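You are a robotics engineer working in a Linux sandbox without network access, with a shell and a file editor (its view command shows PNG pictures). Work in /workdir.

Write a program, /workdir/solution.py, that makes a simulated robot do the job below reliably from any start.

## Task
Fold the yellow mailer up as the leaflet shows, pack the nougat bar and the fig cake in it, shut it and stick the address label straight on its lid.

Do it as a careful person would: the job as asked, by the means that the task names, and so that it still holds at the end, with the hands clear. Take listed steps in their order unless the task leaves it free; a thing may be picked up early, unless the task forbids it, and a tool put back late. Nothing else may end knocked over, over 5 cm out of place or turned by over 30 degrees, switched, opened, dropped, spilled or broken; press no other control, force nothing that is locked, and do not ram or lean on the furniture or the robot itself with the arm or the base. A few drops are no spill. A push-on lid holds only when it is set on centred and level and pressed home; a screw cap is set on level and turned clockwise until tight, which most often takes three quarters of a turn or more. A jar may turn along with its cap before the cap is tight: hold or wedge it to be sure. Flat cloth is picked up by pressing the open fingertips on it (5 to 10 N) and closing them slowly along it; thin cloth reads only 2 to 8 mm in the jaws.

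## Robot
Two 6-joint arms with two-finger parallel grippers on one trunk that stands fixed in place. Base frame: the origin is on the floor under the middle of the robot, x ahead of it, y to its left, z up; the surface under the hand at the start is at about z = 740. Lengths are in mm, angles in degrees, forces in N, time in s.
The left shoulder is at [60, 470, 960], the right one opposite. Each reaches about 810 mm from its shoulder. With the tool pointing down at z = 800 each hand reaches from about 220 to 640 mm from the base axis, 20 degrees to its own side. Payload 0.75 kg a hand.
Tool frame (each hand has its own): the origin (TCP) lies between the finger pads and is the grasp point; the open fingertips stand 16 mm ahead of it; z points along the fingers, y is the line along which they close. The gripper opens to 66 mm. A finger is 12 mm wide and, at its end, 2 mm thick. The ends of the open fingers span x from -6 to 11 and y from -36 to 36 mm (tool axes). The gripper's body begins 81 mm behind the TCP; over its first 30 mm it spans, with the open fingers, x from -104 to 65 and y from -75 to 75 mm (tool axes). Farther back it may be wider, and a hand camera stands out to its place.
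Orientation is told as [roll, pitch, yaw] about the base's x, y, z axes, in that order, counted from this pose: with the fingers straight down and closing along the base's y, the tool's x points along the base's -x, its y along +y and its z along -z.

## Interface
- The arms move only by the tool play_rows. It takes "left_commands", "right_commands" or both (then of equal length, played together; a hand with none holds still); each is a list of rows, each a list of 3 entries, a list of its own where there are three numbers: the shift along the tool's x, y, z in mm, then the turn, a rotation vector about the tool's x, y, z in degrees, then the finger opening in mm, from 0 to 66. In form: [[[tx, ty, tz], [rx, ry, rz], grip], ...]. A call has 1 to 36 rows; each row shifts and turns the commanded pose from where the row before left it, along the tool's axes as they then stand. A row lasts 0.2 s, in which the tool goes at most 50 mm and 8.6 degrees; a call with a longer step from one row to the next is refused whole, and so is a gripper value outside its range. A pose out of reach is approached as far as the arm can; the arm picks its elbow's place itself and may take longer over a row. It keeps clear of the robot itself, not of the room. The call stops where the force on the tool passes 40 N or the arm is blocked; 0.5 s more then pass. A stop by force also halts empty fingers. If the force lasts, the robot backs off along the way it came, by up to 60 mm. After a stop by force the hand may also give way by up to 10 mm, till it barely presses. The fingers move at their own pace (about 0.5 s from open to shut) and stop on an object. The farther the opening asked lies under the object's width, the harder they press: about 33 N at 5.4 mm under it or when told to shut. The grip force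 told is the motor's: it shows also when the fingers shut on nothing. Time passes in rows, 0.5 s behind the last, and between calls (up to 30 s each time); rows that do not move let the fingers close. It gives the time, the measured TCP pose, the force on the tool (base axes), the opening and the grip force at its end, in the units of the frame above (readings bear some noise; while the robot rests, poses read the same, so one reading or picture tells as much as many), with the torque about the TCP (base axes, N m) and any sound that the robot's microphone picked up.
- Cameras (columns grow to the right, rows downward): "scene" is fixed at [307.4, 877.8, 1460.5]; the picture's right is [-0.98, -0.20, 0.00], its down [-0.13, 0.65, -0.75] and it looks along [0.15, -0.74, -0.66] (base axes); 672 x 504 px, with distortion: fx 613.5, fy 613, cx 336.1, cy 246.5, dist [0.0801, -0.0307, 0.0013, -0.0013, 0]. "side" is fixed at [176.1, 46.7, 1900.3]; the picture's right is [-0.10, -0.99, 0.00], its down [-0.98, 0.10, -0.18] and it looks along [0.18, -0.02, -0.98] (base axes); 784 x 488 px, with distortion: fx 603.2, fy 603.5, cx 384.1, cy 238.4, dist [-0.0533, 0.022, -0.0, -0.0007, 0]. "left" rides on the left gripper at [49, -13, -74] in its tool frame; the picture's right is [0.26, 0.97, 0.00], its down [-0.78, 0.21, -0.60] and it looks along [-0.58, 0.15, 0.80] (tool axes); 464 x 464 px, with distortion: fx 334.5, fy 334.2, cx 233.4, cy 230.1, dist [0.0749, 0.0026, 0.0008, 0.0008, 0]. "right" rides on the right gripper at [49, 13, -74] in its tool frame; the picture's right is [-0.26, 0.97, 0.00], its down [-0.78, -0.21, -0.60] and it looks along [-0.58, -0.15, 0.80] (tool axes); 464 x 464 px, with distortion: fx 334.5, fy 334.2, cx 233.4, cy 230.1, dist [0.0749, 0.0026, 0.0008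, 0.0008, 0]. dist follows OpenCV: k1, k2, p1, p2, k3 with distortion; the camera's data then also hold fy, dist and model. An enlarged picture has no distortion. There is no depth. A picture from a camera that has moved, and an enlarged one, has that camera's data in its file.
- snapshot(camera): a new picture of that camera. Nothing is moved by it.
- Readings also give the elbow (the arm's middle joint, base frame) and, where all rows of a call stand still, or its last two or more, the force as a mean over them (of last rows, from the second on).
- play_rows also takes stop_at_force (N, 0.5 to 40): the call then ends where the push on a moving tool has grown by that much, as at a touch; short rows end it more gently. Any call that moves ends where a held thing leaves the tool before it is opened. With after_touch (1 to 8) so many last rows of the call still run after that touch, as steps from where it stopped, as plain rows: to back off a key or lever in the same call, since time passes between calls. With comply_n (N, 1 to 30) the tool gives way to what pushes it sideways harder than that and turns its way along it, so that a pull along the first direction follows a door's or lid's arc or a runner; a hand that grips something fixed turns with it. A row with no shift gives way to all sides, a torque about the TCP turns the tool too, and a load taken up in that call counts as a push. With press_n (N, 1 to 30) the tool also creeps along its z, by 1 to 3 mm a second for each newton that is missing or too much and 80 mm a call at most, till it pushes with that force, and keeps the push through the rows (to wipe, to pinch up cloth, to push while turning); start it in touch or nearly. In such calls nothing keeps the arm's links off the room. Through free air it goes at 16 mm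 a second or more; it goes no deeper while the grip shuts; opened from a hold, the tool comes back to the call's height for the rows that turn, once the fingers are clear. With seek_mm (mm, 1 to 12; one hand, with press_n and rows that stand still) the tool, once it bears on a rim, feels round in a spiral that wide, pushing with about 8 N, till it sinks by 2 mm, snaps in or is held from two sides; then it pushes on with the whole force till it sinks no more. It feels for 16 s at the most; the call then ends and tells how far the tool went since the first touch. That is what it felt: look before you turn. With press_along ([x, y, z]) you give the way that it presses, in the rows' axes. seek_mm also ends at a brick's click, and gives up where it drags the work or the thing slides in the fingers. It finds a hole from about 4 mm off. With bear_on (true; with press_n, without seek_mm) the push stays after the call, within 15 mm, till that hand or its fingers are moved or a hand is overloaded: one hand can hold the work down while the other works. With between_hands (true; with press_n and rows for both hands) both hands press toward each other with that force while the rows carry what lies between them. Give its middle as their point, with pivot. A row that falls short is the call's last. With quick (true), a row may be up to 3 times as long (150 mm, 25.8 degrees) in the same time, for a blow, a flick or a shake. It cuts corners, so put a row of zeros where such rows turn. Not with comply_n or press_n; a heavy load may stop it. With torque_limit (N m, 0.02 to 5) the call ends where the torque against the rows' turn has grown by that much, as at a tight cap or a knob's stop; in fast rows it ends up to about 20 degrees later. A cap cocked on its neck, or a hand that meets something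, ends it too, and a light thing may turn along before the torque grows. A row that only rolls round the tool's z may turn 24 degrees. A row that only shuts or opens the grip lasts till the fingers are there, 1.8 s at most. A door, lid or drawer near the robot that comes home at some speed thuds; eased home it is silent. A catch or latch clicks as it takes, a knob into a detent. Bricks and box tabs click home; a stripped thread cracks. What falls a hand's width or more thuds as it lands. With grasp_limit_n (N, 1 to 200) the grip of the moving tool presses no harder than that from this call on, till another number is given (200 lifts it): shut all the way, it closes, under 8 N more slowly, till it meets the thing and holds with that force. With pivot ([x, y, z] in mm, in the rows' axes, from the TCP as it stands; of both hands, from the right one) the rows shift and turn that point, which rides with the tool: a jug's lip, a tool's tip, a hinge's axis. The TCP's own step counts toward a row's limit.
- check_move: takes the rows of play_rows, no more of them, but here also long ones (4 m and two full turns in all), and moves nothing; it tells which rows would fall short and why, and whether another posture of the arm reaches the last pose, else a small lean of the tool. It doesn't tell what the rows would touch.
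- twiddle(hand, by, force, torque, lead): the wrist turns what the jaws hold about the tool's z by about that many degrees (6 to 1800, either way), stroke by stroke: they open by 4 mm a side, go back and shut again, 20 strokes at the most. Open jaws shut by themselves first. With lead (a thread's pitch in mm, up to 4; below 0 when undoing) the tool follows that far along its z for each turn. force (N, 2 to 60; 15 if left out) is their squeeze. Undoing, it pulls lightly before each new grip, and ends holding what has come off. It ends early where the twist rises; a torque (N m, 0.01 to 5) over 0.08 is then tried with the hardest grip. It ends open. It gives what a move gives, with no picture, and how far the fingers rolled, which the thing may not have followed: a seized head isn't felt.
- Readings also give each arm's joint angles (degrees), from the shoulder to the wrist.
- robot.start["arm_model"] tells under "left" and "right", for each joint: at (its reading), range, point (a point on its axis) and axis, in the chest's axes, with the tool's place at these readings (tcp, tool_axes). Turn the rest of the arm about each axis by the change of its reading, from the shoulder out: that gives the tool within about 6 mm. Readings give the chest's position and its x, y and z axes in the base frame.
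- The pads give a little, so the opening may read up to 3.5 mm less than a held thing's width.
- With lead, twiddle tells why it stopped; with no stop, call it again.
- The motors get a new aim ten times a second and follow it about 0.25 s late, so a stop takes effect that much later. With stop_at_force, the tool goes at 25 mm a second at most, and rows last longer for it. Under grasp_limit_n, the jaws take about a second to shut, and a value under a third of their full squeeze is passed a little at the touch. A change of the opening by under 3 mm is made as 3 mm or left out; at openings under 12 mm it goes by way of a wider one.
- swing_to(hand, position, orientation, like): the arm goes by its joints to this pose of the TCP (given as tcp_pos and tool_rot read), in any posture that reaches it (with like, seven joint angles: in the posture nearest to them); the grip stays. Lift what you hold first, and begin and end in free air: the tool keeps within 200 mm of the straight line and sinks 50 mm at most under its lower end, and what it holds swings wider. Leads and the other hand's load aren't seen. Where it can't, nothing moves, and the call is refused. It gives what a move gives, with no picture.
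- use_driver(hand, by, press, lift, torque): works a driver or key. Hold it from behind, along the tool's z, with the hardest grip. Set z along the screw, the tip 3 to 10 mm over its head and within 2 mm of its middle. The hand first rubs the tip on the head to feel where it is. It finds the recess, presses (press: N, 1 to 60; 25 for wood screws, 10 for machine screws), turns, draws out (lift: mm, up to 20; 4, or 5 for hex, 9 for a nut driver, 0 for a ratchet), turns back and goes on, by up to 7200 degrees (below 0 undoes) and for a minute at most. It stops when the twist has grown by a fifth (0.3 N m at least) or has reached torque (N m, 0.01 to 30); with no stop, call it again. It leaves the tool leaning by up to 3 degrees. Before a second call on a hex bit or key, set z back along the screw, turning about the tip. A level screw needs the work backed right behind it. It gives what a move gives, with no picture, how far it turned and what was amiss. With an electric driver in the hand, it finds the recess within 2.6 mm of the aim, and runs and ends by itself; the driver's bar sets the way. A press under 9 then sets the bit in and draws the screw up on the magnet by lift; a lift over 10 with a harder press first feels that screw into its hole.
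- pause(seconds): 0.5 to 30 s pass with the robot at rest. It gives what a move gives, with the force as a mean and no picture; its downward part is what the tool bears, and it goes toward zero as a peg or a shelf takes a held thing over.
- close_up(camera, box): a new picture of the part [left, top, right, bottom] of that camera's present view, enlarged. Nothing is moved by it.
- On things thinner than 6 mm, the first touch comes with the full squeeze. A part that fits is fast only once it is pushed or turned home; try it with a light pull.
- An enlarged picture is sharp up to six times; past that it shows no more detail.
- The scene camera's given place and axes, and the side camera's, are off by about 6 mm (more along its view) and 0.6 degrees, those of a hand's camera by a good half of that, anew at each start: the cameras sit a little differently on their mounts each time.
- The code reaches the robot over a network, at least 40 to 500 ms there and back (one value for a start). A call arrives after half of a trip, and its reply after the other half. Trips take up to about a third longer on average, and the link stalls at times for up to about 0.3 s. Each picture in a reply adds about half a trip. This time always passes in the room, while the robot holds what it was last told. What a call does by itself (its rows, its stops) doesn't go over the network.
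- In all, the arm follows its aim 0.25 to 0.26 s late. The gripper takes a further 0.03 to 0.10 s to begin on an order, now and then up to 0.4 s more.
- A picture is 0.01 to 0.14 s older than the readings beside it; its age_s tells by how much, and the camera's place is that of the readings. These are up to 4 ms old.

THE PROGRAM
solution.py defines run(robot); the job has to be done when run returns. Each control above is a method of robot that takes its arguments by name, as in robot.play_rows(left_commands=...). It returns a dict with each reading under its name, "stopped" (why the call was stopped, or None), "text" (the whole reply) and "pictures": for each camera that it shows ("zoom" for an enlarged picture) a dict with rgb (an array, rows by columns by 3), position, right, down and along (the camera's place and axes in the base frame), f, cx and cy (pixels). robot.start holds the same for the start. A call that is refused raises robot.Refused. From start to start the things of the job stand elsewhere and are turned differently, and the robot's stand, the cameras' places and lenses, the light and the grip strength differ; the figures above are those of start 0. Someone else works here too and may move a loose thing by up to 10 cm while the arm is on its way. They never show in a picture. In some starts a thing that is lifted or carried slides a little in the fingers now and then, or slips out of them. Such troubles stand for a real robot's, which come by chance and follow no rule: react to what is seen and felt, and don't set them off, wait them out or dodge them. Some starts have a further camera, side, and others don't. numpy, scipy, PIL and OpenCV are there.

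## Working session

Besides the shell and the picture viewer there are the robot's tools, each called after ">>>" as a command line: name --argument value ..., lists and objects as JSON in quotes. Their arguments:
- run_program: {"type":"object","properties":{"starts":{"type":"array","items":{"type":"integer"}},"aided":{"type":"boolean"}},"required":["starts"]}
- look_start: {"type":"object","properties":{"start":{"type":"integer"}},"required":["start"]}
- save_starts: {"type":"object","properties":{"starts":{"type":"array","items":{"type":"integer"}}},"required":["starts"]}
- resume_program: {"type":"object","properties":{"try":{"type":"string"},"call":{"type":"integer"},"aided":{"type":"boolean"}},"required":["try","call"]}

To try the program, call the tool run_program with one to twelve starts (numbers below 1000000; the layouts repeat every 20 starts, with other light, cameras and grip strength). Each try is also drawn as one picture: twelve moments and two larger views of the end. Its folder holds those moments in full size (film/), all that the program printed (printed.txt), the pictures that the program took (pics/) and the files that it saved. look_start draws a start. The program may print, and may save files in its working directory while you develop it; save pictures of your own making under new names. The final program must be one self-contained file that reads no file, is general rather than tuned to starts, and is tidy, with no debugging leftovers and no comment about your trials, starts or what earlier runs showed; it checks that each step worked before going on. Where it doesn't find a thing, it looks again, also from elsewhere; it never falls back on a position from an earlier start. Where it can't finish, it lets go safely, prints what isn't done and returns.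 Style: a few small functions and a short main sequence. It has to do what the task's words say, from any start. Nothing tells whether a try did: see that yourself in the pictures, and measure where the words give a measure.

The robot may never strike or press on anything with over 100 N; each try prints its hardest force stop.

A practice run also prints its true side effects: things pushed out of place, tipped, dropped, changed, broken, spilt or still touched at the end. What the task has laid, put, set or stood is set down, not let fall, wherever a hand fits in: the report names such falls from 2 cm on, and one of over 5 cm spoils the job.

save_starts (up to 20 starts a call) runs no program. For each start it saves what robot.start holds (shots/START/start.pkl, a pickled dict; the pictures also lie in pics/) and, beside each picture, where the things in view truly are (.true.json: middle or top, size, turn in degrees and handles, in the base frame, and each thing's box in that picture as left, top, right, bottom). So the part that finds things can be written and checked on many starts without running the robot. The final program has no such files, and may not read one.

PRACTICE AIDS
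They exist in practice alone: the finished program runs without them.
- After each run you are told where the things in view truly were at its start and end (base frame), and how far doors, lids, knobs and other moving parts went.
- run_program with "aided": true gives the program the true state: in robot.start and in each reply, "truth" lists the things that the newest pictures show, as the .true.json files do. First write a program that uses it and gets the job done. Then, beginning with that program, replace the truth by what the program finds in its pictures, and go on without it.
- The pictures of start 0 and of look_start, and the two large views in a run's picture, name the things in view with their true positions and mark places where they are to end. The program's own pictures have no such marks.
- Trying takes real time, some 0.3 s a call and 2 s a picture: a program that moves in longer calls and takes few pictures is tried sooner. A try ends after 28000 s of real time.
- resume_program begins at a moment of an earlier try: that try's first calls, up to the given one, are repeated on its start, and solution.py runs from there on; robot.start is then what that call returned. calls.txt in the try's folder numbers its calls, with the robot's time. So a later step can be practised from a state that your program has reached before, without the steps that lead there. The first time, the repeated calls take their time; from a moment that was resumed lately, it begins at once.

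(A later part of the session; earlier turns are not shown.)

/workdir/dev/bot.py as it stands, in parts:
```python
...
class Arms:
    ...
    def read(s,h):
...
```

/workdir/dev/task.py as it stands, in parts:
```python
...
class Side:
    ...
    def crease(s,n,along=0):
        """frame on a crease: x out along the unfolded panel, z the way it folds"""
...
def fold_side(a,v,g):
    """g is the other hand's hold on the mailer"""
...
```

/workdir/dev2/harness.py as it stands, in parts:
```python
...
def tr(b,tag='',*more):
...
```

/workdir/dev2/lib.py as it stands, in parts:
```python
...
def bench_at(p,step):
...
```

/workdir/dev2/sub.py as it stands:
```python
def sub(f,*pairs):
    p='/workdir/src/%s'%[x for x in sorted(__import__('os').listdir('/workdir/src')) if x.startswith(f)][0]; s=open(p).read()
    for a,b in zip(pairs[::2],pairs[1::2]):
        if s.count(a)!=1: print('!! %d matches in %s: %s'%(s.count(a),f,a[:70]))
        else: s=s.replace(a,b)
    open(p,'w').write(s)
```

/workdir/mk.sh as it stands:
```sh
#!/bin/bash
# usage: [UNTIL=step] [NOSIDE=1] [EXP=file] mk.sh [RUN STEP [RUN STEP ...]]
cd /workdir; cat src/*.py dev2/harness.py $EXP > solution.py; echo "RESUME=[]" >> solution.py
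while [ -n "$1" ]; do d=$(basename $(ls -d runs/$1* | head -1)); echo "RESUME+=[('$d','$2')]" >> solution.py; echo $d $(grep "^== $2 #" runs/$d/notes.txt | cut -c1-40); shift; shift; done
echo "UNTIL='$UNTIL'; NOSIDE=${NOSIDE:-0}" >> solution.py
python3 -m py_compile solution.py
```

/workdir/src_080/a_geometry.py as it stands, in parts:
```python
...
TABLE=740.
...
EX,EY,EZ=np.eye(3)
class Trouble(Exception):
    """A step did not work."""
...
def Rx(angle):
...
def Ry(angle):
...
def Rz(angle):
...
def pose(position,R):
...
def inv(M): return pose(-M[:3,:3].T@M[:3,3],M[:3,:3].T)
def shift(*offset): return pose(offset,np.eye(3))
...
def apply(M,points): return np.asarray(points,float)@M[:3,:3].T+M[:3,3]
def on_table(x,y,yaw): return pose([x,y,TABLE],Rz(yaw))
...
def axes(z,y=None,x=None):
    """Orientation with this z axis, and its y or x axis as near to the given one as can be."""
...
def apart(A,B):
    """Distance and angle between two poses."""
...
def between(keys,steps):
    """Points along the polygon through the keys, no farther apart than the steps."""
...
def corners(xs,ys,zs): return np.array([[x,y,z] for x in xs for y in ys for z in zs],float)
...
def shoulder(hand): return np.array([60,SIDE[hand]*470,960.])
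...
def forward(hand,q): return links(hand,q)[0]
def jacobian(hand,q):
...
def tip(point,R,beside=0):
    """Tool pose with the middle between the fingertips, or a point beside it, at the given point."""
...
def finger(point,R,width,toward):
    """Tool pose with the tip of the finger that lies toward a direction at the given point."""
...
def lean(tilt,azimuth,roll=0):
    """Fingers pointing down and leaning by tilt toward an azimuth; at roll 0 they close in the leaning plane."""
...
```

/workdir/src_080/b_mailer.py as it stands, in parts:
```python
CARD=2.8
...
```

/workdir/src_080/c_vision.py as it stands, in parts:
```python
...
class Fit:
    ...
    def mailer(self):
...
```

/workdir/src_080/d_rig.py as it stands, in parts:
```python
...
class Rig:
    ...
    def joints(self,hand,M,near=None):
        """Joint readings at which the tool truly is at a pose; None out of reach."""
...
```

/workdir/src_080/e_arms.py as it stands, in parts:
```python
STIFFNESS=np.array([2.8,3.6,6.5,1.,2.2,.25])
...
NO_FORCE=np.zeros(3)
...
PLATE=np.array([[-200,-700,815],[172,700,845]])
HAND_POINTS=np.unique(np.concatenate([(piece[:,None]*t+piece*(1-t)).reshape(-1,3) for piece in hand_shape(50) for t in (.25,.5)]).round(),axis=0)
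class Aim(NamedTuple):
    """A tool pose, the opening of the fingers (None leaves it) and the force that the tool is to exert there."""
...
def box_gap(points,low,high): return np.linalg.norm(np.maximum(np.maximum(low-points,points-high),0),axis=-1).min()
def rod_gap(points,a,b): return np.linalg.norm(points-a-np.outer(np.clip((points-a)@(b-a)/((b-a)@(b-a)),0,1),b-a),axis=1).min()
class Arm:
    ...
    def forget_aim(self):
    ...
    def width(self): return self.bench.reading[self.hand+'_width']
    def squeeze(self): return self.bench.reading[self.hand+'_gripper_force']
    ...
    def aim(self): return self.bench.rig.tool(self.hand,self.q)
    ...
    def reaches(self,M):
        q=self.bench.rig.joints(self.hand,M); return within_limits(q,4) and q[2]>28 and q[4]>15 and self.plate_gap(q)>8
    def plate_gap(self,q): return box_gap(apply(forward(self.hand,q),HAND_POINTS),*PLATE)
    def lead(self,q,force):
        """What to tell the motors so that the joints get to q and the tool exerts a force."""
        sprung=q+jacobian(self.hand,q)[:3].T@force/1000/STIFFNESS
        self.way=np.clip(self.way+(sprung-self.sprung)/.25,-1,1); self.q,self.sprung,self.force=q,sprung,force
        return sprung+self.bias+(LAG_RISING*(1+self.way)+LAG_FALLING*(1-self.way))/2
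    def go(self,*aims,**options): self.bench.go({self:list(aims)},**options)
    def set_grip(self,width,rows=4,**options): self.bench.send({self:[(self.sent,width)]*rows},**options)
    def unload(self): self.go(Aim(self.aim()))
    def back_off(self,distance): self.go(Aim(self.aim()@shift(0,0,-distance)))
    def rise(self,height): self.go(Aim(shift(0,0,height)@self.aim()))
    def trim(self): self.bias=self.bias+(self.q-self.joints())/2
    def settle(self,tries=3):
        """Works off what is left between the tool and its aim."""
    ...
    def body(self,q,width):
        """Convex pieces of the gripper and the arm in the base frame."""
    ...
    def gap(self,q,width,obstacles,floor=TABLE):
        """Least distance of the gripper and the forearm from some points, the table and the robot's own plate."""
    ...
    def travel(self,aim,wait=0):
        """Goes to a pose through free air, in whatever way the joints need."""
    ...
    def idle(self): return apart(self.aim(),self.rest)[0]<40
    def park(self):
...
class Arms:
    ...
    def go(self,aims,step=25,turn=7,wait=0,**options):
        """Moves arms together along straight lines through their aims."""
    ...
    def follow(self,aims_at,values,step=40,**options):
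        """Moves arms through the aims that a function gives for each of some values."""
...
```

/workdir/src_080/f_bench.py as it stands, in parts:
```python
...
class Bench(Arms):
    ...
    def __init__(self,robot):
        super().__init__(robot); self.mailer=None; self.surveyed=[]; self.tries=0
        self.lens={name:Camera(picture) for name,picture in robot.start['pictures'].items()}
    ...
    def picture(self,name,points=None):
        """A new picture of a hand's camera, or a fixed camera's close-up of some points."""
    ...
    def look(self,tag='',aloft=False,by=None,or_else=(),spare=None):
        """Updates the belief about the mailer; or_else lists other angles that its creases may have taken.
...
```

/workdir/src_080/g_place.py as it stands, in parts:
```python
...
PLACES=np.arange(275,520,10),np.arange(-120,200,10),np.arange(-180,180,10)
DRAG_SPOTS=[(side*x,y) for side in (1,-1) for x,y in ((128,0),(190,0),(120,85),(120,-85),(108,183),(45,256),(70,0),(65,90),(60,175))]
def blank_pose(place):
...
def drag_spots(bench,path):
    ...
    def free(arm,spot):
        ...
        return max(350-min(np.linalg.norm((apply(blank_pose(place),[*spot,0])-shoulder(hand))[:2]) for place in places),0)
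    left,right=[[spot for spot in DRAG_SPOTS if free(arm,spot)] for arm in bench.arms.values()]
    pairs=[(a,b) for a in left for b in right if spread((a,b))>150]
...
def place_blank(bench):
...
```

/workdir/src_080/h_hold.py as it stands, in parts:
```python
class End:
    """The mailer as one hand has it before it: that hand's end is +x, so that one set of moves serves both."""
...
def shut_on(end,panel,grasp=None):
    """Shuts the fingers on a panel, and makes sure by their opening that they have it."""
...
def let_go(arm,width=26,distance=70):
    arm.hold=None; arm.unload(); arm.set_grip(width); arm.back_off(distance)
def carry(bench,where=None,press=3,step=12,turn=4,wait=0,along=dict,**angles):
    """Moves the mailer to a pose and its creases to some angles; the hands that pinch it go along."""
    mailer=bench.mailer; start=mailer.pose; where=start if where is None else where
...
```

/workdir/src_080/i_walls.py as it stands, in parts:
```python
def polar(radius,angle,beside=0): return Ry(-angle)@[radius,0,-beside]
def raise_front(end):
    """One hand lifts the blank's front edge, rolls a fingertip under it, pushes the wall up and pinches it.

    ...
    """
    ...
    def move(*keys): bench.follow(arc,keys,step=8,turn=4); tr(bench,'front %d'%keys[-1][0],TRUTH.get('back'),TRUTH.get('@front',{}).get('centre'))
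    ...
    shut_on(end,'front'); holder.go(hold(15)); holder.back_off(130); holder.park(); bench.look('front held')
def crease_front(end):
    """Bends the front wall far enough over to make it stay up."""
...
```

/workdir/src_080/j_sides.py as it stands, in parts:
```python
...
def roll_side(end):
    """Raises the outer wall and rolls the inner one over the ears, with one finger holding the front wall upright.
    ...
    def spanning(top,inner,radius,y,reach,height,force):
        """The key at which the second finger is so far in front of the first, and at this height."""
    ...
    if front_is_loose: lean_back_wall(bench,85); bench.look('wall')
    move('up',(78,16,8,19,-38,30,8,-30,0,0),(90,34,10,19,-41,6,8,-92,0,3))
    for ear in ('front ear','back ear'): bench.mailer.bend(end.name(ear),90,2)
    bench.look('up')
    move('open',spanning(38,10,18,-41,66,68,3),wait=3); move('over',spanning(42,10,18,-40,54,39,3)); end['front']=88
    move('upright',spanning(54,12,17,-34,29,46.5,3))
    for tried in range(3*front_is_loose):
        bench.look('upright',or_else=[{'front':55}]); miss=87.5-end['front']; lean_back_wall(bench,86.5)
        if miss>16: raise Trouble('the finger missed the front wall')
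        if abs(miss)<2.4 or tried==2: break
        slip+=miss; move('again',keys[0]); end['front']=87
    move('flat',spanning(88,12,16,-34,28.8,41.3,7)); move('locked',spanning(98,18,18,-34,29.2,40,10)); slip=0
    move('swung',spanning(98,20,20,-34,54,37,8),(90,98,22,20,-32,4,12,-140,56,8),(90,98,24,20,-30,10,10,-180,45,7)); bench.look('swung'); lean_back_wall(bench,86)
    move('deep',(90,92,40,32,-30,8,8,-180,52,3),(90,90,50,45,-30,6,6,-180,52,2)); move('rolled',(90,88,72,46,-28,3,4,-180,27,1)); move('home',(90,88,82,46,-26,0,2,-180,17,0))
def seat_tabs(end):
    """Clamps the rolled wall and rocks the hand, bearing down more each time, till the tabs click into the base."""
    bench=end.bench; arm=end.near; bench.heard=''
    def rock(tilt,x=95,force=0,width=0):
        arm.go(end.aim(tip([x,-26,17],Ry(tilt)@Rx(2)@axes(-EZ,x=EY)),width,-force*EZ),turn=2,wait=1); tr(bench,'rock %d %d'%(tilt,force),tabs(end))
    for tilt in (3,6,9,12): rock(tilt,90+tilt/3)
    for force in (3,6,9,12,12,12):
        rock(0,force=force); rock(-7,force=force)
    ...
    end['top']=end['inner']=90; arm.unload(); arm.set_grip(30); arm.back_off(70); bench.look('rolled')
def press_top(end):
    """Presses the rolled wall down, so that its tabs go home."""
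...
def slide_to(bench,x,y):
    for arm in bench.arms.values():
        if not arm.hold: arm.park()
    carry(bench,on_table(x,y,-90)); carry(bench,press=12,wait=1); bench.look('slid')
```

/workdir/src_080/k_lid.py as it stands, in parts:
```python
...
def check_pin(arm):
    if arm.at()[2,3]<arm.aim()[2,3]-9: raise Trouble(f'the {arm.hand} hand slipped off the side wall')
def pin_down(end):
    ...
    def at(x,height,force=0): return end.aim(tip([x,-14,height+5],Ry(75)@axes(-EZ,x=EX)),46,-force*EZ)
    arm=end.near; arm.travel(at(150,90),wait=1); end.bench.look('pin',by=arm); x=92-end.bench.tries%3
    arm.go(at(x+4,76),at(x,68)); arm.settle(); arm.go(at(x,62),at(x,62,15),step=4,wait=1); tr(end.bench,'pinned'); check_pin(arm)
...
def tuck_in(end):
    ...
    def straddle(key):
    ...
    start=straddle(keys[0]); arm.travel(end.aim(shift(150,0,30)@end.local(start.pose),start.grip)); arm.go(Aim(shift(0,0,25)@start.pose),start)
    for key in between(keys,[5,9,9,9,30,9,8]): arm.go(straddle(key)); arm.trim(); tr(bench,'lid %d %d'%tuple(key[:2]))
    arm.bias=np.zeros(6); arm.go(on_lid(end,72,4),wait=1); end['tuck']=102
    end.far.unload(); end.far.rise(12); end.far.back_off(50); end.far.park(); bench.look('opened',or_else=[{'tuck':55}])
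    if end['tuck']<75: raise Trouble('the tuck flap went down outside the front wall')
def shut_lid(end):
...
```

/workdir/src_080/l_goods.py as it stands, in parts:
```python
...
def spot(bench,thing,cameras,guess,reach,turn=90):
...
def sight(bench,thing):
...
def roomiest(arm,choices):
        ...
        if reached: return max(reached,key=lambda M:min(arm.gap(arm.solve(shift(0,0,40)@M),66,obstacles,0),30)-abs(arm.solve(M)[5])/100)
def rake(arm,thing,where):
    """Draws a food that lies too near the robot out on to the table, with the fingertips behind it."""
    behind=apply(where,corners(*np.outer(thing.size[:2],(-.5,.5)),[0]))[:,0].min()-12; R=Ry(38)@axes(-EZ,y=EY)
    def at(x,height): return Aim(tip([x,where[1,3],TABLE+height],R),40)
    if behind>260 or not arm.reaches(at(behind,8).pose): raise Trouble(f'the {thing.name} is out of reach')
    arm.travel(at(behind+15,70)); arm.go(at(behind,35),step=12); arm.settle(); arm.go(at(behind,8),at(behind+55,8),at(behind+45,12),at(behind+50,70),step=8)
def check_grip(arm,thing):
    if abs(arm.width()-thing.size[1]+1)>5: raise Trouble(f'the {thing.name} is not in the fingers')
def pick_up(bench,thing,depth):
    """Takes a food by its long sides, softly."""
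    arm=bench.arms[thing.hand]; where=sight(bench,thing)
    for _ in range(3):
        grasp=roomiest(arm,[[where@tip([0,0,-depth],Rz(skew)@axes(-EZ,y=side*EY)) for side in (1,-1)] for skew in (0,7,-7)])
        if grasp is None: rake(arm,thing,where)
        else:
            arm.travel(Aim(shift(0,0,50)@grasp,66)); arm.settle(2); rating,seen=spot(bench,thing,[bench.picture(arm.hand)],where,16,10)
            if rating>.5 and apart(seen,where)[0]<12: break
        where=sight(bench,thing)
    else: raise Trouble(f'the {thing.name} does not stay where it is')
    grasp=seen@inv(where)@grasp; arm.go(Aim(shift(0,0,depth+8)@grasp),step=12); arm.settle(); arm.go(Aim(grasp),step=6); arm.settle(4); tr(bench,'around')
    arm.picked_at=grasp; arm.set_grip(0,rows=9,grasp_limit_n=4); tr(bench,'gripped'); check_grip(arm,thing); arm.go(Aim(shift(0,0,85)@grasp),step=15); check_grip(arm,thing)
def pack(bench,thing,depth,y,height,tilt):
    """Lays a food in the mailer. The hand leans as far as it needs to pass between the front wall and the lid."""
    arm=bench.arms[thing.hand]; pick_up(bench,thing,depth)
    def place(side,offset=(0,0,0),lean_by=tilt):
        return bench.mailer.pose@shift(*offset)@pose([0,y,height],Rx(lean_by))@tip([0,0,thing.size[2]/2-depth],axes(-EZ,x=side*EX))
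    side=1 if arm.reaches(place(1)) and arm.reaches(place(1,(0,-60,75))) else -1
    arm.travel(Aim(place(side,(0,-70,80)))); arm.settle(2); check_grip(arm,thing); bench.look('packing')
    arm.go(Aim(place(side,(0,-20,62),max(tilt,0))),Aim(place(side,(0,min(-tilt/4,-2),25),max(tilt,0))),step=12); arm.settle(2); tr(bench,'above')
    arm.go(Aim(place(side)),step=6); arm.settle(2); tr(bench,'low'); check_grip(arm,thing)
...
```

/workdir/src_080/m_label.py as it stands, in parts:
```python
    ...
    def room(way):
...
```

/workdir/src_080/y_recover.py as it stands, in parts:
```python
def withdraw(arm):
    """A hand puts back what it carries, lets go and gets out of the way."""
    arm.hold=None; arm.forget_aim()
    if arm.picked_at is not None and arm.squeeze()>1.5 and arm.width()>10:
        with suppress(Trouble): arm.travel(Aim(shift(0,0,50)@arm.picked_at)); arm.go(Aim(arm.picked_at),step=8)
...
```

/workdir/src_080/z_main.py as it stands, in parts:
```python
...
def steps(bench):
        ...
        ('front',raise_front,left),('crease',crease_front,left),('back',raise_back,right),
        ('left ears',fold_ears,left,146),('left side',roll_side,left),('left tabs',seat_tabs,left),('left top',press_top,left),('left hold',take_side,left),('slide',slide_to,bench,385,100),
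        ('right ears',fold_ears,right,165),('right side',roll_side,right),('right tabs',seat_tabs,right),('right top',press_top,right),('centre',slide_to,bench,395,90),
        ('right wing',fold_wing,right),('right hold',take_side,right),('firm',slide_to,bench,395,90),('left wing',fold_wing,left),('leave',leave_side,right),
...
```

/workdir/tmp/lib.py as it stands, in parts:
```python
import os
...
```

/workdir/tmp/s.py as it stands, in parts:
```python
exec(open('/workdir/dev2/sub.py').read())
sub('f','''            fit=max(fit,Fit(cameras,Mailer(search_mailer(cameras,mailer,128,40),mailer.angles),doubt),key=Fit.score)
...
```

```bash
cd /workdir && cat > tmp/ed.py <<'E'
exec(open('/workdir/dev2/sub.py').read())
# arms
sub('e',
"""    def plate_gap(self,q): return box_gap(apply(forward(self.hand,q),HAND_POINTS),*PLATE)
""","""    def plate_gap(self,q):
        \"\"\"Least distance of the gripper from the robot's plate and from the foot of its own arm.\"\"\"
        points=apply(forward(self.hand,q),HAND_POINTS); top=shoulder(self.hand)
        return min(box_gap(points,*PLATE),rod_gap(points,top-120*EZ,top)-115)
""",
"""    def back_off(self,distance):""","""    def give_in(self):
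        \"\"\"Stops pushing: the place where the hand has got to becomes its aim.\"\"\"
        self.q=self.joints(); self.bias=np.zeros(6); self.force=NO_FORCE; self.unload()
    def back_off(self,distance):""")
sub('y',"arm.hold=None; arm.forget_aim()\n","arm.hold=None\n    if not arm.idle(): arm.give_in()\n",
"""    for arm in bench.arms.values():
        if arm not in holders: withdraw(arm)
""","""    loose=[arm for arm in bench.arms.values() if arm not in holders]
    if loose: bench.go({arm:Aim(arm.aim()) for arm in loose})
    for arm in loose: withdraw(arm)
""")
# front wall
s=open('/workdir/src/i_walls.py').read(); a=s.index('def raise_front'); b=s.index('def crease_front')
s=s[:a]+'''FRONT_CREASE=pose([30,-59,CARD/2],Rz(-90))
UNDER_EDGE=26,-20,13,30
def hold_flat(end,height,force=NO_FORCE,rock=9):
    """The aim with one fingertip behind the back crease; rocked the other way, the second one bears on the base."""
    return end.aim(finger([24,70,height],Rz(12)@Rx(-rock)@lean(40,0,90),66,EY),66,force)
def at_front(end,point,tilt,skew,yaw,width,force=NO_FORCE):
    """The aim with a corner of the outer fingertip at a point before the front crease."""
    R=Rz(yaw)@Ry(tilt)@axes(-EZ,y=EX)@Ry(skew)
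    return end.aim(FRONT_CREASE@pose(point-R@[-3,width/2,14.5],R),width,FRONT_CREASE[:3,:3]@force)
def lead_front(end,*keys):
    """Leads the finger round the front crease. A key gives its angle and radius, its push, the hand's posture and the holder's rock."""
    def aims(key):
        angle,radius,inward,upward,*posture,rock=key; end['front']=angle
        return {end.near:at_front(end,polar(radius,angle,CARD/2),*posture,polar(-inward,angle,-upward)),
            end.far:hold_flat(end,5,-(2+min(inward,15)/2)*EY-17*EZ,rock)}
    end.bench.follow(aims,keys,step=8,turn=4); tr(end.bench,'front %d'%keys[-1][0],keys[-1][2],TRUTH.get('back'))
def lift_edge(end):
    """Drags the flat blank's front edge against a finger, lifts it by friction and rolls the fingertip under it."""
    bench=end.bench; lifter,holder=end.near,end.far; upright=5,2,-8,30; angle,push=13,15
    def stand(height,force=NO_FORCE): return at_front(end,np.array([64.5,0,height-CARD/2]),*upright,force)
    def check_edge():
        if lifter.squeeze()<2.5: raise Trouble('the edge of the front wall slipped off the finger')
    holder.travel(hold_flat(end,37)); lifter.travel(stand(35),wait=1); bench.look('edge',by=lifter)
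    bench.go({holder:hold_flat(end,12),lifter:stand(8)}); holder.settle(2); lifter.settle(2)
    bench.go({holder:[hold_flat(end,5),hold_flat(end,5,-9*EZ)],lifter:[stand(0),stand(0,-7*EZ)]},step=4); tr(bench,'stand')
    bench.mailer.pose=bench.mailer.pose@shift(0,-9,0); holder.go(hold_flat(end,5,-4*EY-9*EZ),step=3,wait=1)
    bench.mailer.pose=bench.mailer.pose@shift(0,4.5,0); lead_front(end,(0,60,6,-6,*upright,9),(0,60,11,-5,*upright,9),(0,60,push,-4,*upright,9))
    while lifter.squeeze()<7.5 and push<21: push+=2; lead_front(end,(0,60,push,-4,*upright,9))
    floor=lifter.at()[2,3]; lead_front(end,(0,60,push,-1,*upright,9),(4,60,push,1,*upright,9),(angle,60,push,1,*upright,9))
    for _ in range(3):
        check_edge(); lacking=floor+11-lifter.at()[2,3]; weak=lifter.squeeze()<6.2
        if lacking<2 and not weak: break
        angle+=np.clip(lacking,0,4); push=min(push+2*weak,23); lead_front(end,(angle,60,push,1,*upright,9))
    lead_front(end,(angle,60,push,1,5,-20,-8,30,9),(angle,60,push,1,18,-20,13,30,9)); check_edge()
    lead_front(end,(angle+6,59.5,push-2,3,*UNDER_EDGE,8),(max(angle+10,26),59.5,push-5,6,*UNDER_EDGE,3))
    lead_front(end,(max(angle+13,32),59,push-7,7,*UNDER_EDGE,-1),(40,58,push-9,7,*UNDER_EDGE,-1),(50,56,5,7,*UNDER_EDGE,-1))
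def get_under_edge(end):
    """Gets a finger under a front wall that already stands up a little."""
    bench=end.bench; lifter,holder=end.near,end.far
    def outside(): return at_front(end,polar(63,max(end['front']-15,6),CARD/2),*UNDER_EDGE).pose
    holder.travel(hold_flat(end,37,rock=-1)); lifter.travel(Aim(outside()@shift(0,0,-55),30),wait=1); bench.look('edge',by=lifter)
    bench.go({holder:hold_flat(end,12,rock=-1),lifter:Aim(outside()@shift(0,0,-25))}); holder.settle(2); lifter.settle(2)
    bench.go({holder:hold_flat(end,5,-9*EZ,-1),lifter:Aim(outside())},step=5); angle=max(end['front']-15,6)
    lead_front(end,(angle,54,2,0,*UNDER_EDGE,-1),(max(angle,30),54,3,7,*UNDER_EDGE,-1),(50,53,3,7,*UNDER_EDGE,-1))
def raise_front(end):
    """One hand pushes the front wall up and pinches it, while the other one holds the blank down."""
    bench=end.bench; holder=end.far
    if end['front']>16: get_under_edge(end)
    else: place_blank(bench); lift_edge(end)
    lead_front(end,(60,52,4,7,24,-17,6,30,-1),(72,45,0,7,18,-15,0,30,-1)); bench.look('pushed',or_else=[{'front':0}])
    if end['front']<45: raise Trouble('the front wall slipped off the finger')
    lead_front(end,*[(72,radius,4,5,18,-15,0,width,-1) for radius,width in ((43,20),(36,12),(36,6),(36,2.8))])
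    shut_on(end,'front'); holder.go(hold_flat(end,15)); holder.back_off(130); holder.park(); bench.look('front held')
'''+s[b:]
open('/workdir/src/i_walls.py','w').write(s)
sub('g',"(128,0),(190,0),(120,85),(120,-85),","(128,0),(190,0),(120,85),(120,-85),",
"left,right=[[spot for spot in DRAG_SPOTS if free(arm,spot)] for arm in bench.arms.values()]",
"flat=[spot for spot in DRAG_SPOTS if spot[1]>-59 or bench.mailer.angles['front']<4]\n    left,right=[[spot for spot in flat if free(arm,spot)] for arm in bench.arms.values()]")
# sides
sub('j',"move('up',(78,16,8,19,-38,30,8,-30,0,0),(90,34,10,19,-41,6,8,-92,0,3))","move('up',(78,16,8,19,-40,30,8,-30,0,0),(90,31,10,19,-44,6,8,-92,0,3))",
"move('open',spanning(38,10,18,-41,66,68,3),wait=3); move('over',spanning(42,10,18,-40,54,39,3)); end['front']=88\n    move('upright',spanning(54,12,17,-34,29,46.5,3))",
"move('open',spanning(32,10,18,-44,66,68,3),wait=3); move('over',spanning(33,10,18,-43,53,41,3)); end['front']=88\n    move('upright',spanning(40,11,17,-34,29.3,47,3))",
"miss=87.5-end['front']","miss=87-end['front']",
"if miss>16: raise","if miss>20: raise",
"slip+=miss; move","slip+=np.clip(miss*.85,-5,7); move",
"move('flat',spanning(88,12,16,-34,28.8,41.3,7))","move('flat',spanning(60,12,17,-34,29,46,4),spanning(88,12,16,-34,28.8,41.3,7))",
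"""    def rock(tilt,x=95,force=0,width=0):
        arm.go(end.aim(tip([x,-26,17],Ry(tilt)@Rx(2)@axes(-EZ,x=EY)),width,-force*EZ),turn=2,wait=1); tr""",
"""    def rock(tilt,x=95,force=0,width=0):
        arm.go(astride(end,x,17,tilt,width,force),turn=2,wait=1); tr""",
"def seat_tabs(end):","def astride(end,x,height,tilt,width,force=0): return end.aim(tip([x,-26,height],Ry(tilt)@Rx(2)@axes(-EZ,x=EY)),width,-force*EZ)\ndef seat_tabs(end):",
"(3,6,9,12,12,12)","(3,6,9,12)",
"def press_top(end):","""def fold_side(end):
    arm=end.near
    if end['top']+end['inner']<160: roll_side(end)
    else: arm.travel(astride(end,92,85,0,40)); arm.go(astride(end,92,17,0,40),step=12); arm.settle()
    seat_tabs(end)
def press_top(end):""")
sub('z',"('left side',roll_side,left),('left tabs',seat_tabs,left)","('left side',fold_side,left)","('right side',roll_side,right),('right tabs',seat_tabs,right)","('right side',fold_side,right)")
# lid
sub('k',"x=92-end.bench.tries%3","x=end.bench.pin_at",
"    if arm.at()[2,3]<arm.aim()[2,3]-9: raise Trouble(f'the {arm.hand} hand slipped off the side wall')",
"    if arm.at()[2,3]<arm.aim()[2,3]-9: arm.bench.pin_at-=2; raise Trouble(f'the {arm.hand} hand slipped off the side wall')",
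"""    for key in between(keys,[5,9,9,9,30,9,8]): arm.go(straddle(key)); arm.trim(); tr(bench,'lid %d %d'%tuple(key[:2]))
""","""    for key in between(keys,[5,9,9,9,30,9,8]):
        arm.go(straddle(key)); arm.trim(); tr(bench,'lid %d %d'%tuple(key[:2]))
        if key[0]<52 and arm.at()[2,3]>arm.aim()[2,3]+15: bench.pin_at+=2.5; raise Trouble('the lid is caught on the way down')
""")
sub('f',"self.tries=0","self.tries=0; self.pin_at=94")
# foods
s=open('/workdir/src/l_goods.py').read(); a=s.index('def rake'); b=s.index('def pack')
s=s[:a]+'''def rake(arm,thing,where):
    """Draws a food that lies too near the robot out on to the table, with the fingertips behind it."""
    behind=apply(where,corners(*np.outer(thing.size[:2],(-.5,.5)),[0]))[:,0].min()-12; R=Ry(45)@axes(-EZ,y=EY)
    def at(x,height): return Aim(tip([x,where[1,3],TABLE+height],R),40)
    if behind>260 or not arm.reaches(at(behind,8).pose): raise Trouble(f'the {thing.name} is out of reach')
    arm.travel(at(behind+15,70)); arm.go(at(behind,35),step=12); arm.settle(); arm.go(at(behind,9),at(behind+55,9),at(behind+45,13),at(behind+50,70),step=8)
def check_grip(arm,thing):
    if abs(arm.width()-thing.size[1]+1)>5: raise Trouble(f'the {thing.name} is not in the fingers')
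def grip_food(bench,thing,depth):
    """Shuts the fingers softly on a food's long sides, upright if there is room. Gives the tool's pose, or None if it has to look again."""
    arm=bench.arms[thing.hand]; where=sight(bench,thing)
    def grasps(pitch,skew): return [where@tip([0,0,-depth],Rz(skew+turn)@Ry(pitch)@axes(-EZ,y=EY)) for turn in (0,180)]
    grasp=roomiest(arm,[grasps(0,0),grasps(0,7),grasps(0,-7),grasps(22,0)+grasps(-22,0)])
    if grasp is None: return rake(arm,thing,where)
    arm.travel(Aim(grasp@shift(0,0,-50),66)); arm.settle(2); rating,seen=spot(bench,thing,[bench.picture(arm.hand)],where,16,10)
    if rating<.5 or apart(seen,where)[0]>12: return None
    grasp=seen@inv(where)@grasp; arm.go(Aim(grasp@shift(0,0,-depth-10)),step=12); arm.settle(); arm.go(Aim(grasp),step=6); arm.settle(4); tr(bench,'around')
    arm.picked_at=grasp; arm.set_grip(0,rows=9,grasp_limit_n=4); tr(bench,'gripped'); check_grip(arm,thing); return grasp
def pick_up(bench,thing,depth):
    """Lifts a food. One that can only be taken aslant is first set down farther from the robot."""
    arm=bench.arms[thing.hand]
    for _ in range(4):
        grasp=grip_food(bench,thing,depth)
        if grasp is None: continue
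        if grasp[2,2]<-.99: arm.go(Aim(shift(0,0,85)@grasp),step=15); check_grip(arm,thing); return
        arm.go(*[Aim(shift(x,0,z)@grasp) for x,z in ((0,10),(65,10),(65,1))],step=8); arm.settle()
        arm.set_grip(66,grasp_limit_n=200); arm.picked_at=None; arm.back_off(60)
    raise Trouble(f'the {thing.name} does not stay where it is')
'''+s[b:]
open('/workdir/src/l_goods.py','w').write(s)
E
python3 tmp/ed.py && ./mk.sh && cat fakes.sh && (time ./fakes.sh 3 17) 2>&1 | tail -30
```

```text
#!/bin/bash
export OMP_NUM_THREADS=1 OPENBLAS_NUM_THREADS=1; cd /workdir
printf "%s\n" "$@" | xargs -P2 -I{} python3 dev2/fake.py {} > tmp/fakes.txt 2>&1; cat tmp/fakes.txt | cut -c1-330
cake: the fig cake does not stay where it is
cake: the fig cake does not stay where it is
cake: the fig cake does not stay where it is
cake: the fig cake does not stay where it is
cake: the fig cake does not stay where it is
cake: the fig cake does not stay where it is
3 END cake right side right-plate 8#267
front: the left hand cannot reach [285.  89. 777.]
front: the left hand cannot reach [263. 113. 802.]
front: the left hand cannot reach [252. 123. 813.]
front: the left hand cannot reach [249. 120. 799.]
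front: the left hand cannot reach [253. 105. 764.]
nougat: the nougat bar does not stay where it is
nougat: the nougat bar does not stay where it is
nougat: the nougat bar does not stay where it is
nougat: the nougat bar does not stay where it is
nougat: the nougat bar does not stay where it is
nougat: the nougat bar does not stay where it is
17 END nougat front left-plate 0#145; front mailer-leaflet 6#130; crease left-plate 10#188; right side right-plate 3#361

real	3m19.859s
user	5m41.352s
sys	0m1.966s
```

```bash
cd /workdir && cat dev2/fake.py | head -60; ls tmp/fake* | head; grep -n "== front" -A32 tmp/fake17/notes.txt 2>/dev/null | cut -c1-150
```

```text
"""kinematic stand-in: python3 dev2/fake.py START  (runs /workdir/solution.py in tmp/fake)"""
import sys,os,json,glob,pickle
D='/workdir/tmp/fake/'+sys.argv[1]; os.makedirs(D,exist_ok=True); os.chdir(D)
exec(open('/workdir/solution.py').read()); RESUME=None
def things_of(s):
    T={}
    for f in sorted(glob.glob(f'/workdir/shots/{s}/pics/*.true.json')):
        for t in json.load(open(f))['things']: T[t['name']]=t
    return T
class Fake:
    class Refused(Exception): pass
    def __init__(s,n):
        s.start=pickle.load(open(f'/workdir/shots/{n}/start.pkl','rb')); T=things_of(n); s.t=0; s.bench=None
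        for p in s.start['pictures'].values(): p.pop('dist',None)
        s.rig=Rig(s.start); s.q={h:told_joints(s.start,h) for h in HANDS}; s.w={h:66 for h in HANDS}
        m=T['yellow mailer']; s.mailer=Mailer(on_table(*m['centre'][:2],m['yaw'])); s.first=None
        at=lambda t,z:pose([*t['centre'][:2],z],Rz(t['yaw'])); L=at(T['address label'],815.5)
        s.blocks={'nougat bar':(at(T['nougat bar'],757),(135,45,17),(225,215,190)),'fig cake':(at(T['fig cake'],758),(100,50,18),(110,30,90)),
            'feeder':(L@shift(0,57,-.5),(120,118,75),(55,57,62)),'leaflet':(on_table(750,330,0)@shift(0,0,100),(220,480,100),(200,200,190)),'label':(L,(76,50,.1),(235,235,235))}
    def reading(s):
        r={'stopped':None,'text':'','heard':'click','time':round(s.t,1)}
        for h in HANDS:
            M=forward(h,s.q[h]); r.update({h+'_tcp_pos':M[:3,3],h+'_tool_rot':Rotation.from_matrix(M[:3,:3]@np.diag([-1,1,-1])).as_euler('xyz',degrees=True),
                h+'_joint angles':np.insert(s.q[h],2,0),h+'_width':FAKE_WIDTH(s,h),h+'_gripper_force':6.,h+'_force':[0,0,0]})
        return r
    def play_rows(s,**k):
        for h in HANDS:
            rows=k.get(h+'_commands') or []; assert len(rows)<=36; M=forward(h,s.q[h])
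            for t,r,g in rows:
                assert np.linalg.norm(t)<=50 and np.linalg.norm(r)<=8.6 and 0<=g<=66,(t,r,g)
                M=M@pose(t,rot(r)); s.q[h]=inverse(h,M,s.q[h]); s.w[h]=g
                s.clash(h,M)
        if s.bench and s.bench.mailer is not None and MOVED[0] and STEP[0]!='place':
            for n,(B,size,_) in s.blocks.items():
                if n not in GONE: s.low('mailer',n,box_gap(apply(inv(B),s.bench.mailer.points()),-np.array(size)/[2,2,1],np.array(size)*[.5,.5,0]))
        s.t+=.5+.2*len(k.get('left_commands') or k['right_commands']); return s.reading()
    def low(s,a,n,g):
        k=(STEP[0],a,n)
        if g<LOW.get(k,(12,))[0]: LOW[k]=g,CALLS[0]
    def clash(s,h,M):
        j=links(h,s.q[h])[1]; P=[p for p in hand_shape(s.w[h])]; P=apply(M,np.concatenate([p+(p[::-1]-p)*t for p in P for t in (0,.2,.4)]+[p+(np.roll(p,1,0)-p)*.5 for p in P]+[p+(np.roll(p,2,0)-p)*.5 for p in P]))
        P=np.r_[P,np.concatenate([j[2]+(j[3]-j[2])*t+corners(*[(-23,23)]*3) for t in (.6,.8,1)])]
        s.low(h,'plate',box_gap(P,*PLATE))
        if P[:,2].min()<TABLE-4: s.low(h,'table',P[:,2].min()-TABLE)
        for n,(B,size,_) in s.blocks.items():
            if n in GONE or n=='label' or (n,STEP[0]) in (('fig cake','cake'),('nougat bar','nougat')): continue
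            L=apply(inv(B),P)+[0,0,size[2]/2]; d=np.abs(L)-np.array(size)/2; s.low(h,n,(np.linalg.norm(np.maximum(d,0),axis=1)+np.minimum(d.max(1),0)).min())
    def draw(s,p):
        c=Camera(p); im=np.full(p['rgb'].shape,(55,105,100),np.uint8); faces=[]; b=s.bench
        if b.mailer is not None and len(b.rig.views)>7 and MOVED[0]: s.mailer=Mailer(b.mailer.pose,b.mailer.angles)
        for F,n in zip(s.mailer.frames(),NAMES):
            for z in (0,CARD): faces.append((apply(F,np.c_[PANELS[n][3],np.full(len(PANELS[n][3]),z)]),np.array([225,180,30])*(.6+.4*abs(F[:3,2]@unit([.3,.2,.9]))),0))
        for i,(M,size,col) in enumerate(s.blocks.values()):
            faces.append((apply(M,corners((-size[0]/2,size[0]/2),(-size[1]/2,size[1]/2),(0,-size[2]))),col,1+i))
        for V,col,k in sorted(faces,key=lambda f:(f[2]>0)*-1e4+(f[2]==5)*5e3-np.linalg.norm(f[0].mean(0)-c.pose[:3,3])+(f[2]==5)*2e4):
            if apply(inv(c.pose),V)[:,2].min()<20: continue
            uv=np.round(c.project(V)*16).astype(np.int32); cv2.fillPoly(im,[cv2.convexHull(uv) if k else uv],[float(x) for x in col],cv2.LINE_AA,4)
        return {**p,'rgb':im}
    def snapshot(s,camera):
        M=forward(camera,s.q[camera])@s.rig.mount[camera]
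tmp/fakes.txt

tmp/fake:
0
1
12
15
16
17
18
```

```bash
cd /workdir && grep -n "== front" -A42 tmp/fake/17/notes.txt | cut -c1-130; sed -n 60,90p dev2/fake.py
```

```text
41:== front #57 t 97.1 wall 29 pic 0 rows 0 cpu 29
42-plan [441.1  23.6 -99.8] [441.1  23.6 -99.8] 1
43-look edge #63 scsileri 0.93 [ 388   35    0 -100]  
44- . stand #65  L e[0 0 0] w30.0 g6 R e[0 0 0] w66.0 g6 click
45- . front 0 #67  L e[0 0 0] w30.0 g6 R e[0 0 0] w66.0 g6 click 15 None
46- . front 0 #68  L e[0 0 0] w30.0 g6 R e[0 0 0] w66.0 g6 click 17 None
47- . front 0 #69  L e[0 0 0] w30.0 g6 R e[0 0 0] w66.0 g6 click 19 None
48- . front 0 #70  L e[0 0 0] w30.0 g6 R e[0 0 0] w66.0 g6 click 21 None
49- . front 13 #71  L e[0 0 0] w30.0 g6 R e[0 0 0] w66.0 g6 click 21 None
50- . front 13 #72  L e[0 0 0] w30.0 g6 R e[0 0 0] w66.0 g6 click 23 None
51- . front 13 #73  L e[0 0 0] w30.0 g6 R e[0 0 0] w66.0 g6 click 23 None
52- . front 13 #74  L e[0 0 0] w30.0 g6 R e[0 0 0] w66.0 g6 click 23 None
53- . front 13 #75  L e[0 0 0] w30.0 g6 R e[0 0 0] w66.0 g6 click 23 None
54-TROUBLE the left hand cannot reach [285.  89. 777.] #75 
55-look again #90 scsileri 0.90 [380  39   0 -99]  front=25
56-   route left 17 margin 2 [143.   8.]
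57-look edge #96 scsileri 0.96 [375  42   0 -99]  front=23
58-TROUBLE the left hand cannot reach [263. 113. 802.] #96 
59-look again #111 scsileri 0.90 [371  44   0 -99]  front=22
60-TROUBLE the left hand cannot reach [252. 123. 813.] #112 
61-look again #123 scsileri 0.91 [367  47   0 -99]  front=21
62-   route left 35 margin 2 [143.   0.]
63-look edge #130 scsileri 0.97 [363  50   1 -99]  front=20
64-TROUBLE the left hand cannot reach [249. 120. 799.] #130 
65-   route left 35 margin 5 [  0. 143.]
66-look again #144 scsileri 0.90 [359  52   0 -98]  front=19
67-   route left 26 margin 2 [143.   0.]
68-look edge #150 scsileri 0.95 [355  54   0 -98]  front=18
69-TROUBLE the left hand cannot reach [253. 105. 764.] #152 
70-   route left 26 margin 4 [  0. 143.]
71-look again #166 scsileri 0.92 [351  57   0 -98]  front=48
72-look edge #172 scsileri 0.95 [346  59   0 -98]  front=46
73- . front 50 #175  L e[0 0 0] w30.0 g6 R e[0 0 0] w66.0 g6 click 3 None
74- . front 72 #176  L e[0 0 0] w30.0 g6 R e[0 0 0] w66.0 g6 click 0 None
75-look pushed #179 scsile 0.94 [342  63   0 -98]  front=70
76- . front 72 #180  L e[0 0 0] w2.8 g6 R e[0 0 0] w66.0 g6 click 4 None
77- . pinched front #181  L e[0 0 0] w2.0 g6 R e[0 0 0] w66.0 g6 click
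78-look front held #188 scsileri 0.91 [338  65   0 -97]  front=69
79-== crease #188 t 289.9 wall 64 pic 0 rows 1 cpu 63
80-lane 330 45 20.0 95.0
81- . over #191  L e[0 0 0] w2.0 g6 click
82-look creased #196 scsileri 0.87 [327  47   0 -88]  front=79
83-== back #196 t 299.5 wall 65 pic 0 rows 1 cpu 64
        M=forward(camera,s.q[camera])@s.rig.mount[camera]
        return {'pictures':{camera:s.draw({**s.start['pictures'][camera],'position':M[:3,3],'right':M[:3,0],'down':M[:3,1],'along':M[:3,2]})}}
    def close_up(s,camera,box):
        p=s.start['pictures'][camera]; H,W=p['rgb'].shape[:2]; assert 0<=box[0]<box[2]<=W and 0<=box[1]<box[3]<=H,box
        k=672/max(box[2]-box[0],box[3]-box[1]); rgb=np.zeros((int(k*(box[3]-box[1])),int(k*(box[2]-box[0])),3))
        return {'pictures':{'zoom':s.draw({**p,'rgb':rgb,'f':p['f']*k,'fy':p['f']*k,'cx':(p['cx']-box[0])*k,'cy':(p['cy']-box[1])*k})}}
MOVED=[False]; STEP=['']; LOW={}; GONE={'label'}
def FAKE_WIDTH(s,h):
    m=s.bench.mailer; return max(s.w[h],8. if m and m.angles[h+" inner"]>80 and forward(h,s.q[h])[2,3]<790 else 2.)
if __name__=='__main__':
    robot=Fake(int(sys.argv[1])); LAG_RISING*=0; LAG_FALLING*=0; STIFFNESS*=1e3
    _steps=steps
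    def steps(b): robot.bench=b; return _steps(b)
    _mark=mark
    def mark(b,name): _mark(b,name); MOVED[0]|=name=='place'; STEP[0]=name; GONE.update({'nougat':['fig cake'],'tuck':['nougat bar']}.get(name,[]))
    _rake=rake
    def rake(arm,t,w): _rake(arm,t,w); B=robot.blocks[t.name]; robot.blocks[t.name]=(shift(42,0,0)@B[0],*B[1:]); print('raked',t.name)
    _spot=spot
    def spot(b,t,c,g,*a): return (1,g) if t is LABEL and a[0]<50 else _spot(b,t,c,g,*a)
    def check_grip(arm,thing): pass
    run(robot); print(sys.argv[1],'END',STEP[0],'; '.join('%s %s-%s %.0f#%d'%(*k,*g) for k,g in LOW.items()))
```

```bash
cd /workdir && cat > tmp/t1.py <<'E'
exec(open('/workdir/dev2/lib.py').read())
for run in ('080_start117','080_start116'):
  b=bench_at(run,'front'); end=End(b,'left')
  for P in ((388,35,-100),(392,20,-108),(408,12,-108),(360,50,-98),(390,20,-92)):
    b.mailer.pose=on_table(*P); q=None; print(P)
    for key in ((0,60,5,2,-8,30),(13,60,5,2,-8,30),(13,60,5,-20,-8,30),(13,60,18,-20,13,30),(19,59.5,*UNDER_EDGE),(26,59.5,*UNDER_EDGE),(50,56,*UNDER_EDGE),(72,45,18,-15,0,30)):
        M=at_front(end,polar(key[1],key[0],1.4),*key[2:]).pose; q=b.rig.joints('left',M,q); print('  ',key[0],M[:3,3].round(),q.round(),round(end.near.plate_gap(q)))
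  break
E
python3 tmp/t1.py
```

```text
(388, 35, -100)
   0 [290.  87. 756.] [ 62.  36.  98.  -8.  44. -26.] 30
   13 [291.  87. 769.] [ 62.  35.  98.  -8.  46. -26.] 32
   13 [291.  92. 767.] [ 55.  28. 115.  25.  19. -62.] 33
   13 [290.  88. 770.] [  56.   27.  119.   45.   11. -104.] 22
   19 [290.  89. 777.] [  58.   25.  124.  117.    3. -177.] 13
   26 [292.  88. 784.] [  58.   24.  123.   95.    3. -155.] 16
   50 [309.  85. 801.] [  56.   23.  121.   47.    6. -109.] 37
   72 [331.  82. 801.] [ 56.  26. 110.  -5.  20. -43.] 61
(392, 20, -108)
   0 [302.  85. 756.] [ 60.  37.  96.  -8.  44. -35.] 39
   13 [303.  85. 769.] [ 60.  35.  96.  -7.  46. -36.] 42
   13 [304.  90. 767.] [ 53.  30. 111.  29.  24. -75.] 48
   13 [302.  86. 770.] [  53.   29.  116.   48.   17. -117.] 43
   19 [302.  87. 777.] [  54.   27.  121.   85.    9. -155.] 34
   26 [305.  86. 784.] [  54.   26.  121.   77.    9. -147.] 37
   50 [321.  81. 801.] [  52.   24.  117.   56.   12. -127.] 56
   72 [342.  75. 801.] [ 54.  28. 107.   6.  21. -63.] 74
(408, 12, -108)
   0 [318.  77. 756.] [ 59.  39.  92.  -7.  46. -37.] 55
   13 [319.  77. 769.] [ 59.  37.  92.  -7.  48. -37.] 58
   13 [320.  82. 767.] [ 51.  32. 107.  27.  26. -74.] 64
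   13 [318.  78. 770.] [  52.   30.  112.   44.   19. -113.] 59
   19 [318.  79. 777.] [  53.   28.  117.   73.   10. -144.] 50
   26 [321.  78. 784.] [  53.   27.  117.   67.   11. -138.] 53
   50 [337.  73. 801.] [  51.   26.  114.   51.   14. -122.] 71
   72 [358.  67. 801.] [ 53.  30. 103.   7.  24. -64.] 90
(360, 50, -98)
   0 [260.  99. 756.] [ 65.  33. 104.  -8.  42. -20.] 1
   13 [261.  99. 769.] [ 64.  31. 104.  -8.  44. -21.] 4
   13 [261. 104. 767.] [ 59.  25. 121.  26.  15. -58.] 3
   13 [260. 100. 770.] [  60.   24.  125.   53.    7. -107.] 0
   19 [260. 100. 777.] [ 62.  23. 129.   1.  -5. -56.] 0
   26 [262. 100. 784.] [ 62.  22. 129.  -2.  -4. -53.] 0
   50 [279.  97. 801.] [  59.   20.  127.   57.    1. -114.] 7
   72 [302.  95. 801.] [ 59.  22. 117. -12.  17. -31.] 32
(390, 20, -92)
   0 [285.  58. 756.] [ 64.  40.  90.  -7.  49. -16.] 26
   13 [287.  58. 769.] [ 64.  38.  90.  -7.  51. -17.] 28
   13 [286.  63. 767.] [ 60.  30. 110.  13.  19. -38.] 24
   13 [285.  59. 770.] [ 61.  29. 114.  13.   9. -61.] 12
   19 [285.  59. 777.] [ 64.  28. 118. -71.   4.  23.] 1
   26 [288.  59. 784.] [ 63.  27. 118. -56.   4.   8.] 4
   50 [305.  59. 801.] [ 61.  25. 116. -24.   6. -27.] 27
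   72 [327.  59. 801.] [ 60.  28. 105. -16.  24. -22.] 56
```

```bash
cd /workdir && cat > tmp/ed.py <<'E'
exec(open('/workdir/dev2/sub.py').read())
sub('i',"UNDER_EDGE=26,-20,13,30","UPRIGHT,ROLLED,TURNED,UNDER_EDGE=(5,-2,8,8,30),(5,20,8,8,30),(18,20,-13,8,30),(26,20,-13,8,30)\nUNROLL=(26,8,-7,6,30),(24,-6,0,0,30)",
"def at_front(end,point,tilt,skew,yaw,width,force=NO_FORCE):","def at_front(end,point,tilt,skew,yaw,corner,width,force=NO_FORCE):",
"R@[-3,width/2,14.5]","R@[corner,width/2,14.5]",
"upright=5,2,-8,30; angle","angle",
"(angle,60,push,1,5,-20,-8,30,9),(angle,60,push,1,18,-20,13,30,9)","(angle,60,push,1,*ROLLED,9),(angle,60,push,1,*TURNED,9)",
",(50,56,5,7,*UNDER_EDGE,-1))",",(50,56,5,7,*UNROLL[0],-1))",",(50,53,3,7,*UNDER_EDGE,-1))",",(50,53,3,7,*UNROLL[0],-1))",
"(60,52,4,7,24,-17,6,30,-1),(72,45,0,7,18,-15,0,30,-1)","(60,52,4,7,*UNROLL[1],-1),(72,45,0,7,18,-15,0,-3,30,-1)",
"18,-15,0,width,-1)","18,-15,0,-3,width,-1)")
s=open('/workdir/src/i_walls.py').read().replace('*upright','*UPRIGHT'); open('/workdir/src/i_walls.py','w').write(s)
E
python3 tmp/ed.py; cat > tmp/t1.py <<'E'
exec(open('/workdir/dev2/lib.py').read())
b=bench_at('080_start117','front'); end=End(b,'left')
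for P in ((388,35,-100),(408,12,-108),(370,50,-98),(390,20,-92)):
    b.mailer.pose=on_table(*P); q=None; print(P)
    for key in ((0,60,*UPRIGHT),(13,60,*ROLLED),(13,60,*TURNED),(19,59.5,*UNDER_EDGE),(40,58,*UNDER_EDGE),(50,56,*UNROLL[0]),(60,52,*UNROLL[1]),(72,45,18,-15,0,-3,30)):
        M=at_front(end,polar(key[1],key[0],1.4),*key[2:]).pose; q=b.rig.joints('left',M,q)
        qr=b.rig.joints('right',hold_flat(end,5).pose); J=jacobian('left',q)[:3]; C=J@np.diag(np.radians(1/STIFFNESS))@J.T/1000
        print('  ',key[0],M[:3,3].round(),q.round(),round(end.near.plate_gap(q)),round(end.near.gap(q,30,np.concatenate(end.far.body(qr,66)),0)),np.diag(C).round(1))
E
python3 tmp/t1.py
```

```text
(388, 35, -100)
   0 [287.  74. 756.] [ 61.  36.  99.  -3.  40. -45.] 25 8 [1.4 1.1 1.2]
   13 [287.  69. 766.] [ 68.  44.  81. -18.  67. -31.] 14 7 [1.6 1.1 1.2]
   13 [289.  73. 769.] [ 70.  45.  81. -24.  70.  -3.] 12 12 [1.6 1.1 1.2]
   19 [289.  73. 776.] [ 73.  45.  83. -32.  69.   5.] 2 2 [1.5 1.  1.2]
   40 [300.  71. 794.] [ 72.  43.  81. -31.  72.   3.] 17 17 [1.6 1.  1.3]
   50 [306.  73. 802.] [ 70.  34.  96. -35.  52.   0.] 23 23 [1.4 1.1 1.3]
   60 [316.  80. 805.] [ 63.  26. 109. -33.  28. -12.] 37 21 [1.2 1.1 1.3]
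   72 [331.  82. 801.] [ 56.  26. 110.  -5.  20. -43.] 61 16 [1.2 1.1 1.4]
(408, 12, -108)
   0 [313.  65. 756.] [ 59.  38.  93.  -2.  42. -57.] 52 8 [1.5 1.2 1.3]
   13 [312.  60. 766.] [ 66.  46.  78. -21.  66. -40.] 37 7 [1.7 1.1 1.3]
   13 [315.  64. 769.] [ 68.  46.  78. -27.  67. -11.] 36 12 [1.6 1.1 1.3]
   19 [315.  63. 776.] [ 71.  45.  82. -35.  66.  -2.] 27 23 [1.6 1.1 1.3]
   40 [326.  60. 794.] [ 70.  44.  80. -34.  68.  -5.] 39 26 [1.6 1.1 1.4]
   50 [332.  61. 802.] [ 67.  35.  94. -36.  48.  -9.] 43 27 [1.4 1.2 1.4]
   60 [343.  66. 805.] [ 60.  29. 105. -25.  26. -30.] 63 21 [1.3 1.2 1.5]
   72 [358.  67. 801.] [ 53.  30. 103.   7.  24. -64.] 90 16 [1.4 1.1 1.5]
(370, 50, -98)
   0 [267.  85. 756.] [ 63.  33. 104.  -4.  37. -41.] 5 5 [1.3 1.1 1.1]
   13 [268.  80. 766.] [ 69.  42.  86. -18.  65. -27.] 0 0 [1.6 1.  1.1]
   13 [269.  85. 769.] [ 71.  43.  86. -23.  68.   1.] 0 0 [1.5 1.  1.1]
   19 [269.  84. 776.] [ 74.  43.  87. -31.  69.   9.] 0 0 [1.5 1.  1.1]
   40 [281.  83. 794.] [ 73.  41.  86. -31.  71.   7.] 0 0 [1.5 1.  1.2]
   50 [286.  85. 802.] [ 72.  32. 100. -36.  52.   5.] 6 6 [1.3 1.1 1.2]
   60 [297.  92. 805.] [ 66.  24. 114. -37.  28.  -4.] 19 19 [1.1 1.1 1.2]
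   72 [312.  95. 801.] [ 58.  23. 115. -10.  18. -34.] 41 16 [1.1 1.  1.2]
(390, 20, -92)
   0 [284.  44. 756.] [ 64.  39.  92.  -4.  44. -34.] 22 8 [1.6 1.1 1.3]
   13 [285.  39. 766.] [ 69.  50.  69. -15.  75. -25.] 18 7 [1.8 1.  1.3]
   13 [286.  44. 769.] [ 71.  52.  68. -21.  78.   1.] 13 12 [1.8 1.  1.3]
   19 [286.  43. 776.] [ 73.  51.  69. -28.  79.   8.] 3 3 [1.8 1.  1.4]
   40 [298.  43. 794.] [ 72.  50.  67. -28.  81.   6.] 18 18 [1.8 1.  1.4]
   50 [303.  46. 802.] [ 71.  39.  85. -32.  60.   4.] 23 23 [1.6 1.1 1.4]
   60 [313.  54. 805.] [ 67.  30. 102. -33.  35.  -3.] 34 21 [1.4 1.1 1.4]
   72 [327.  59. 801.] [ 60.  28. 105. -16.  24. -22.] 56 16 [1.3 1.1 1.4]
```

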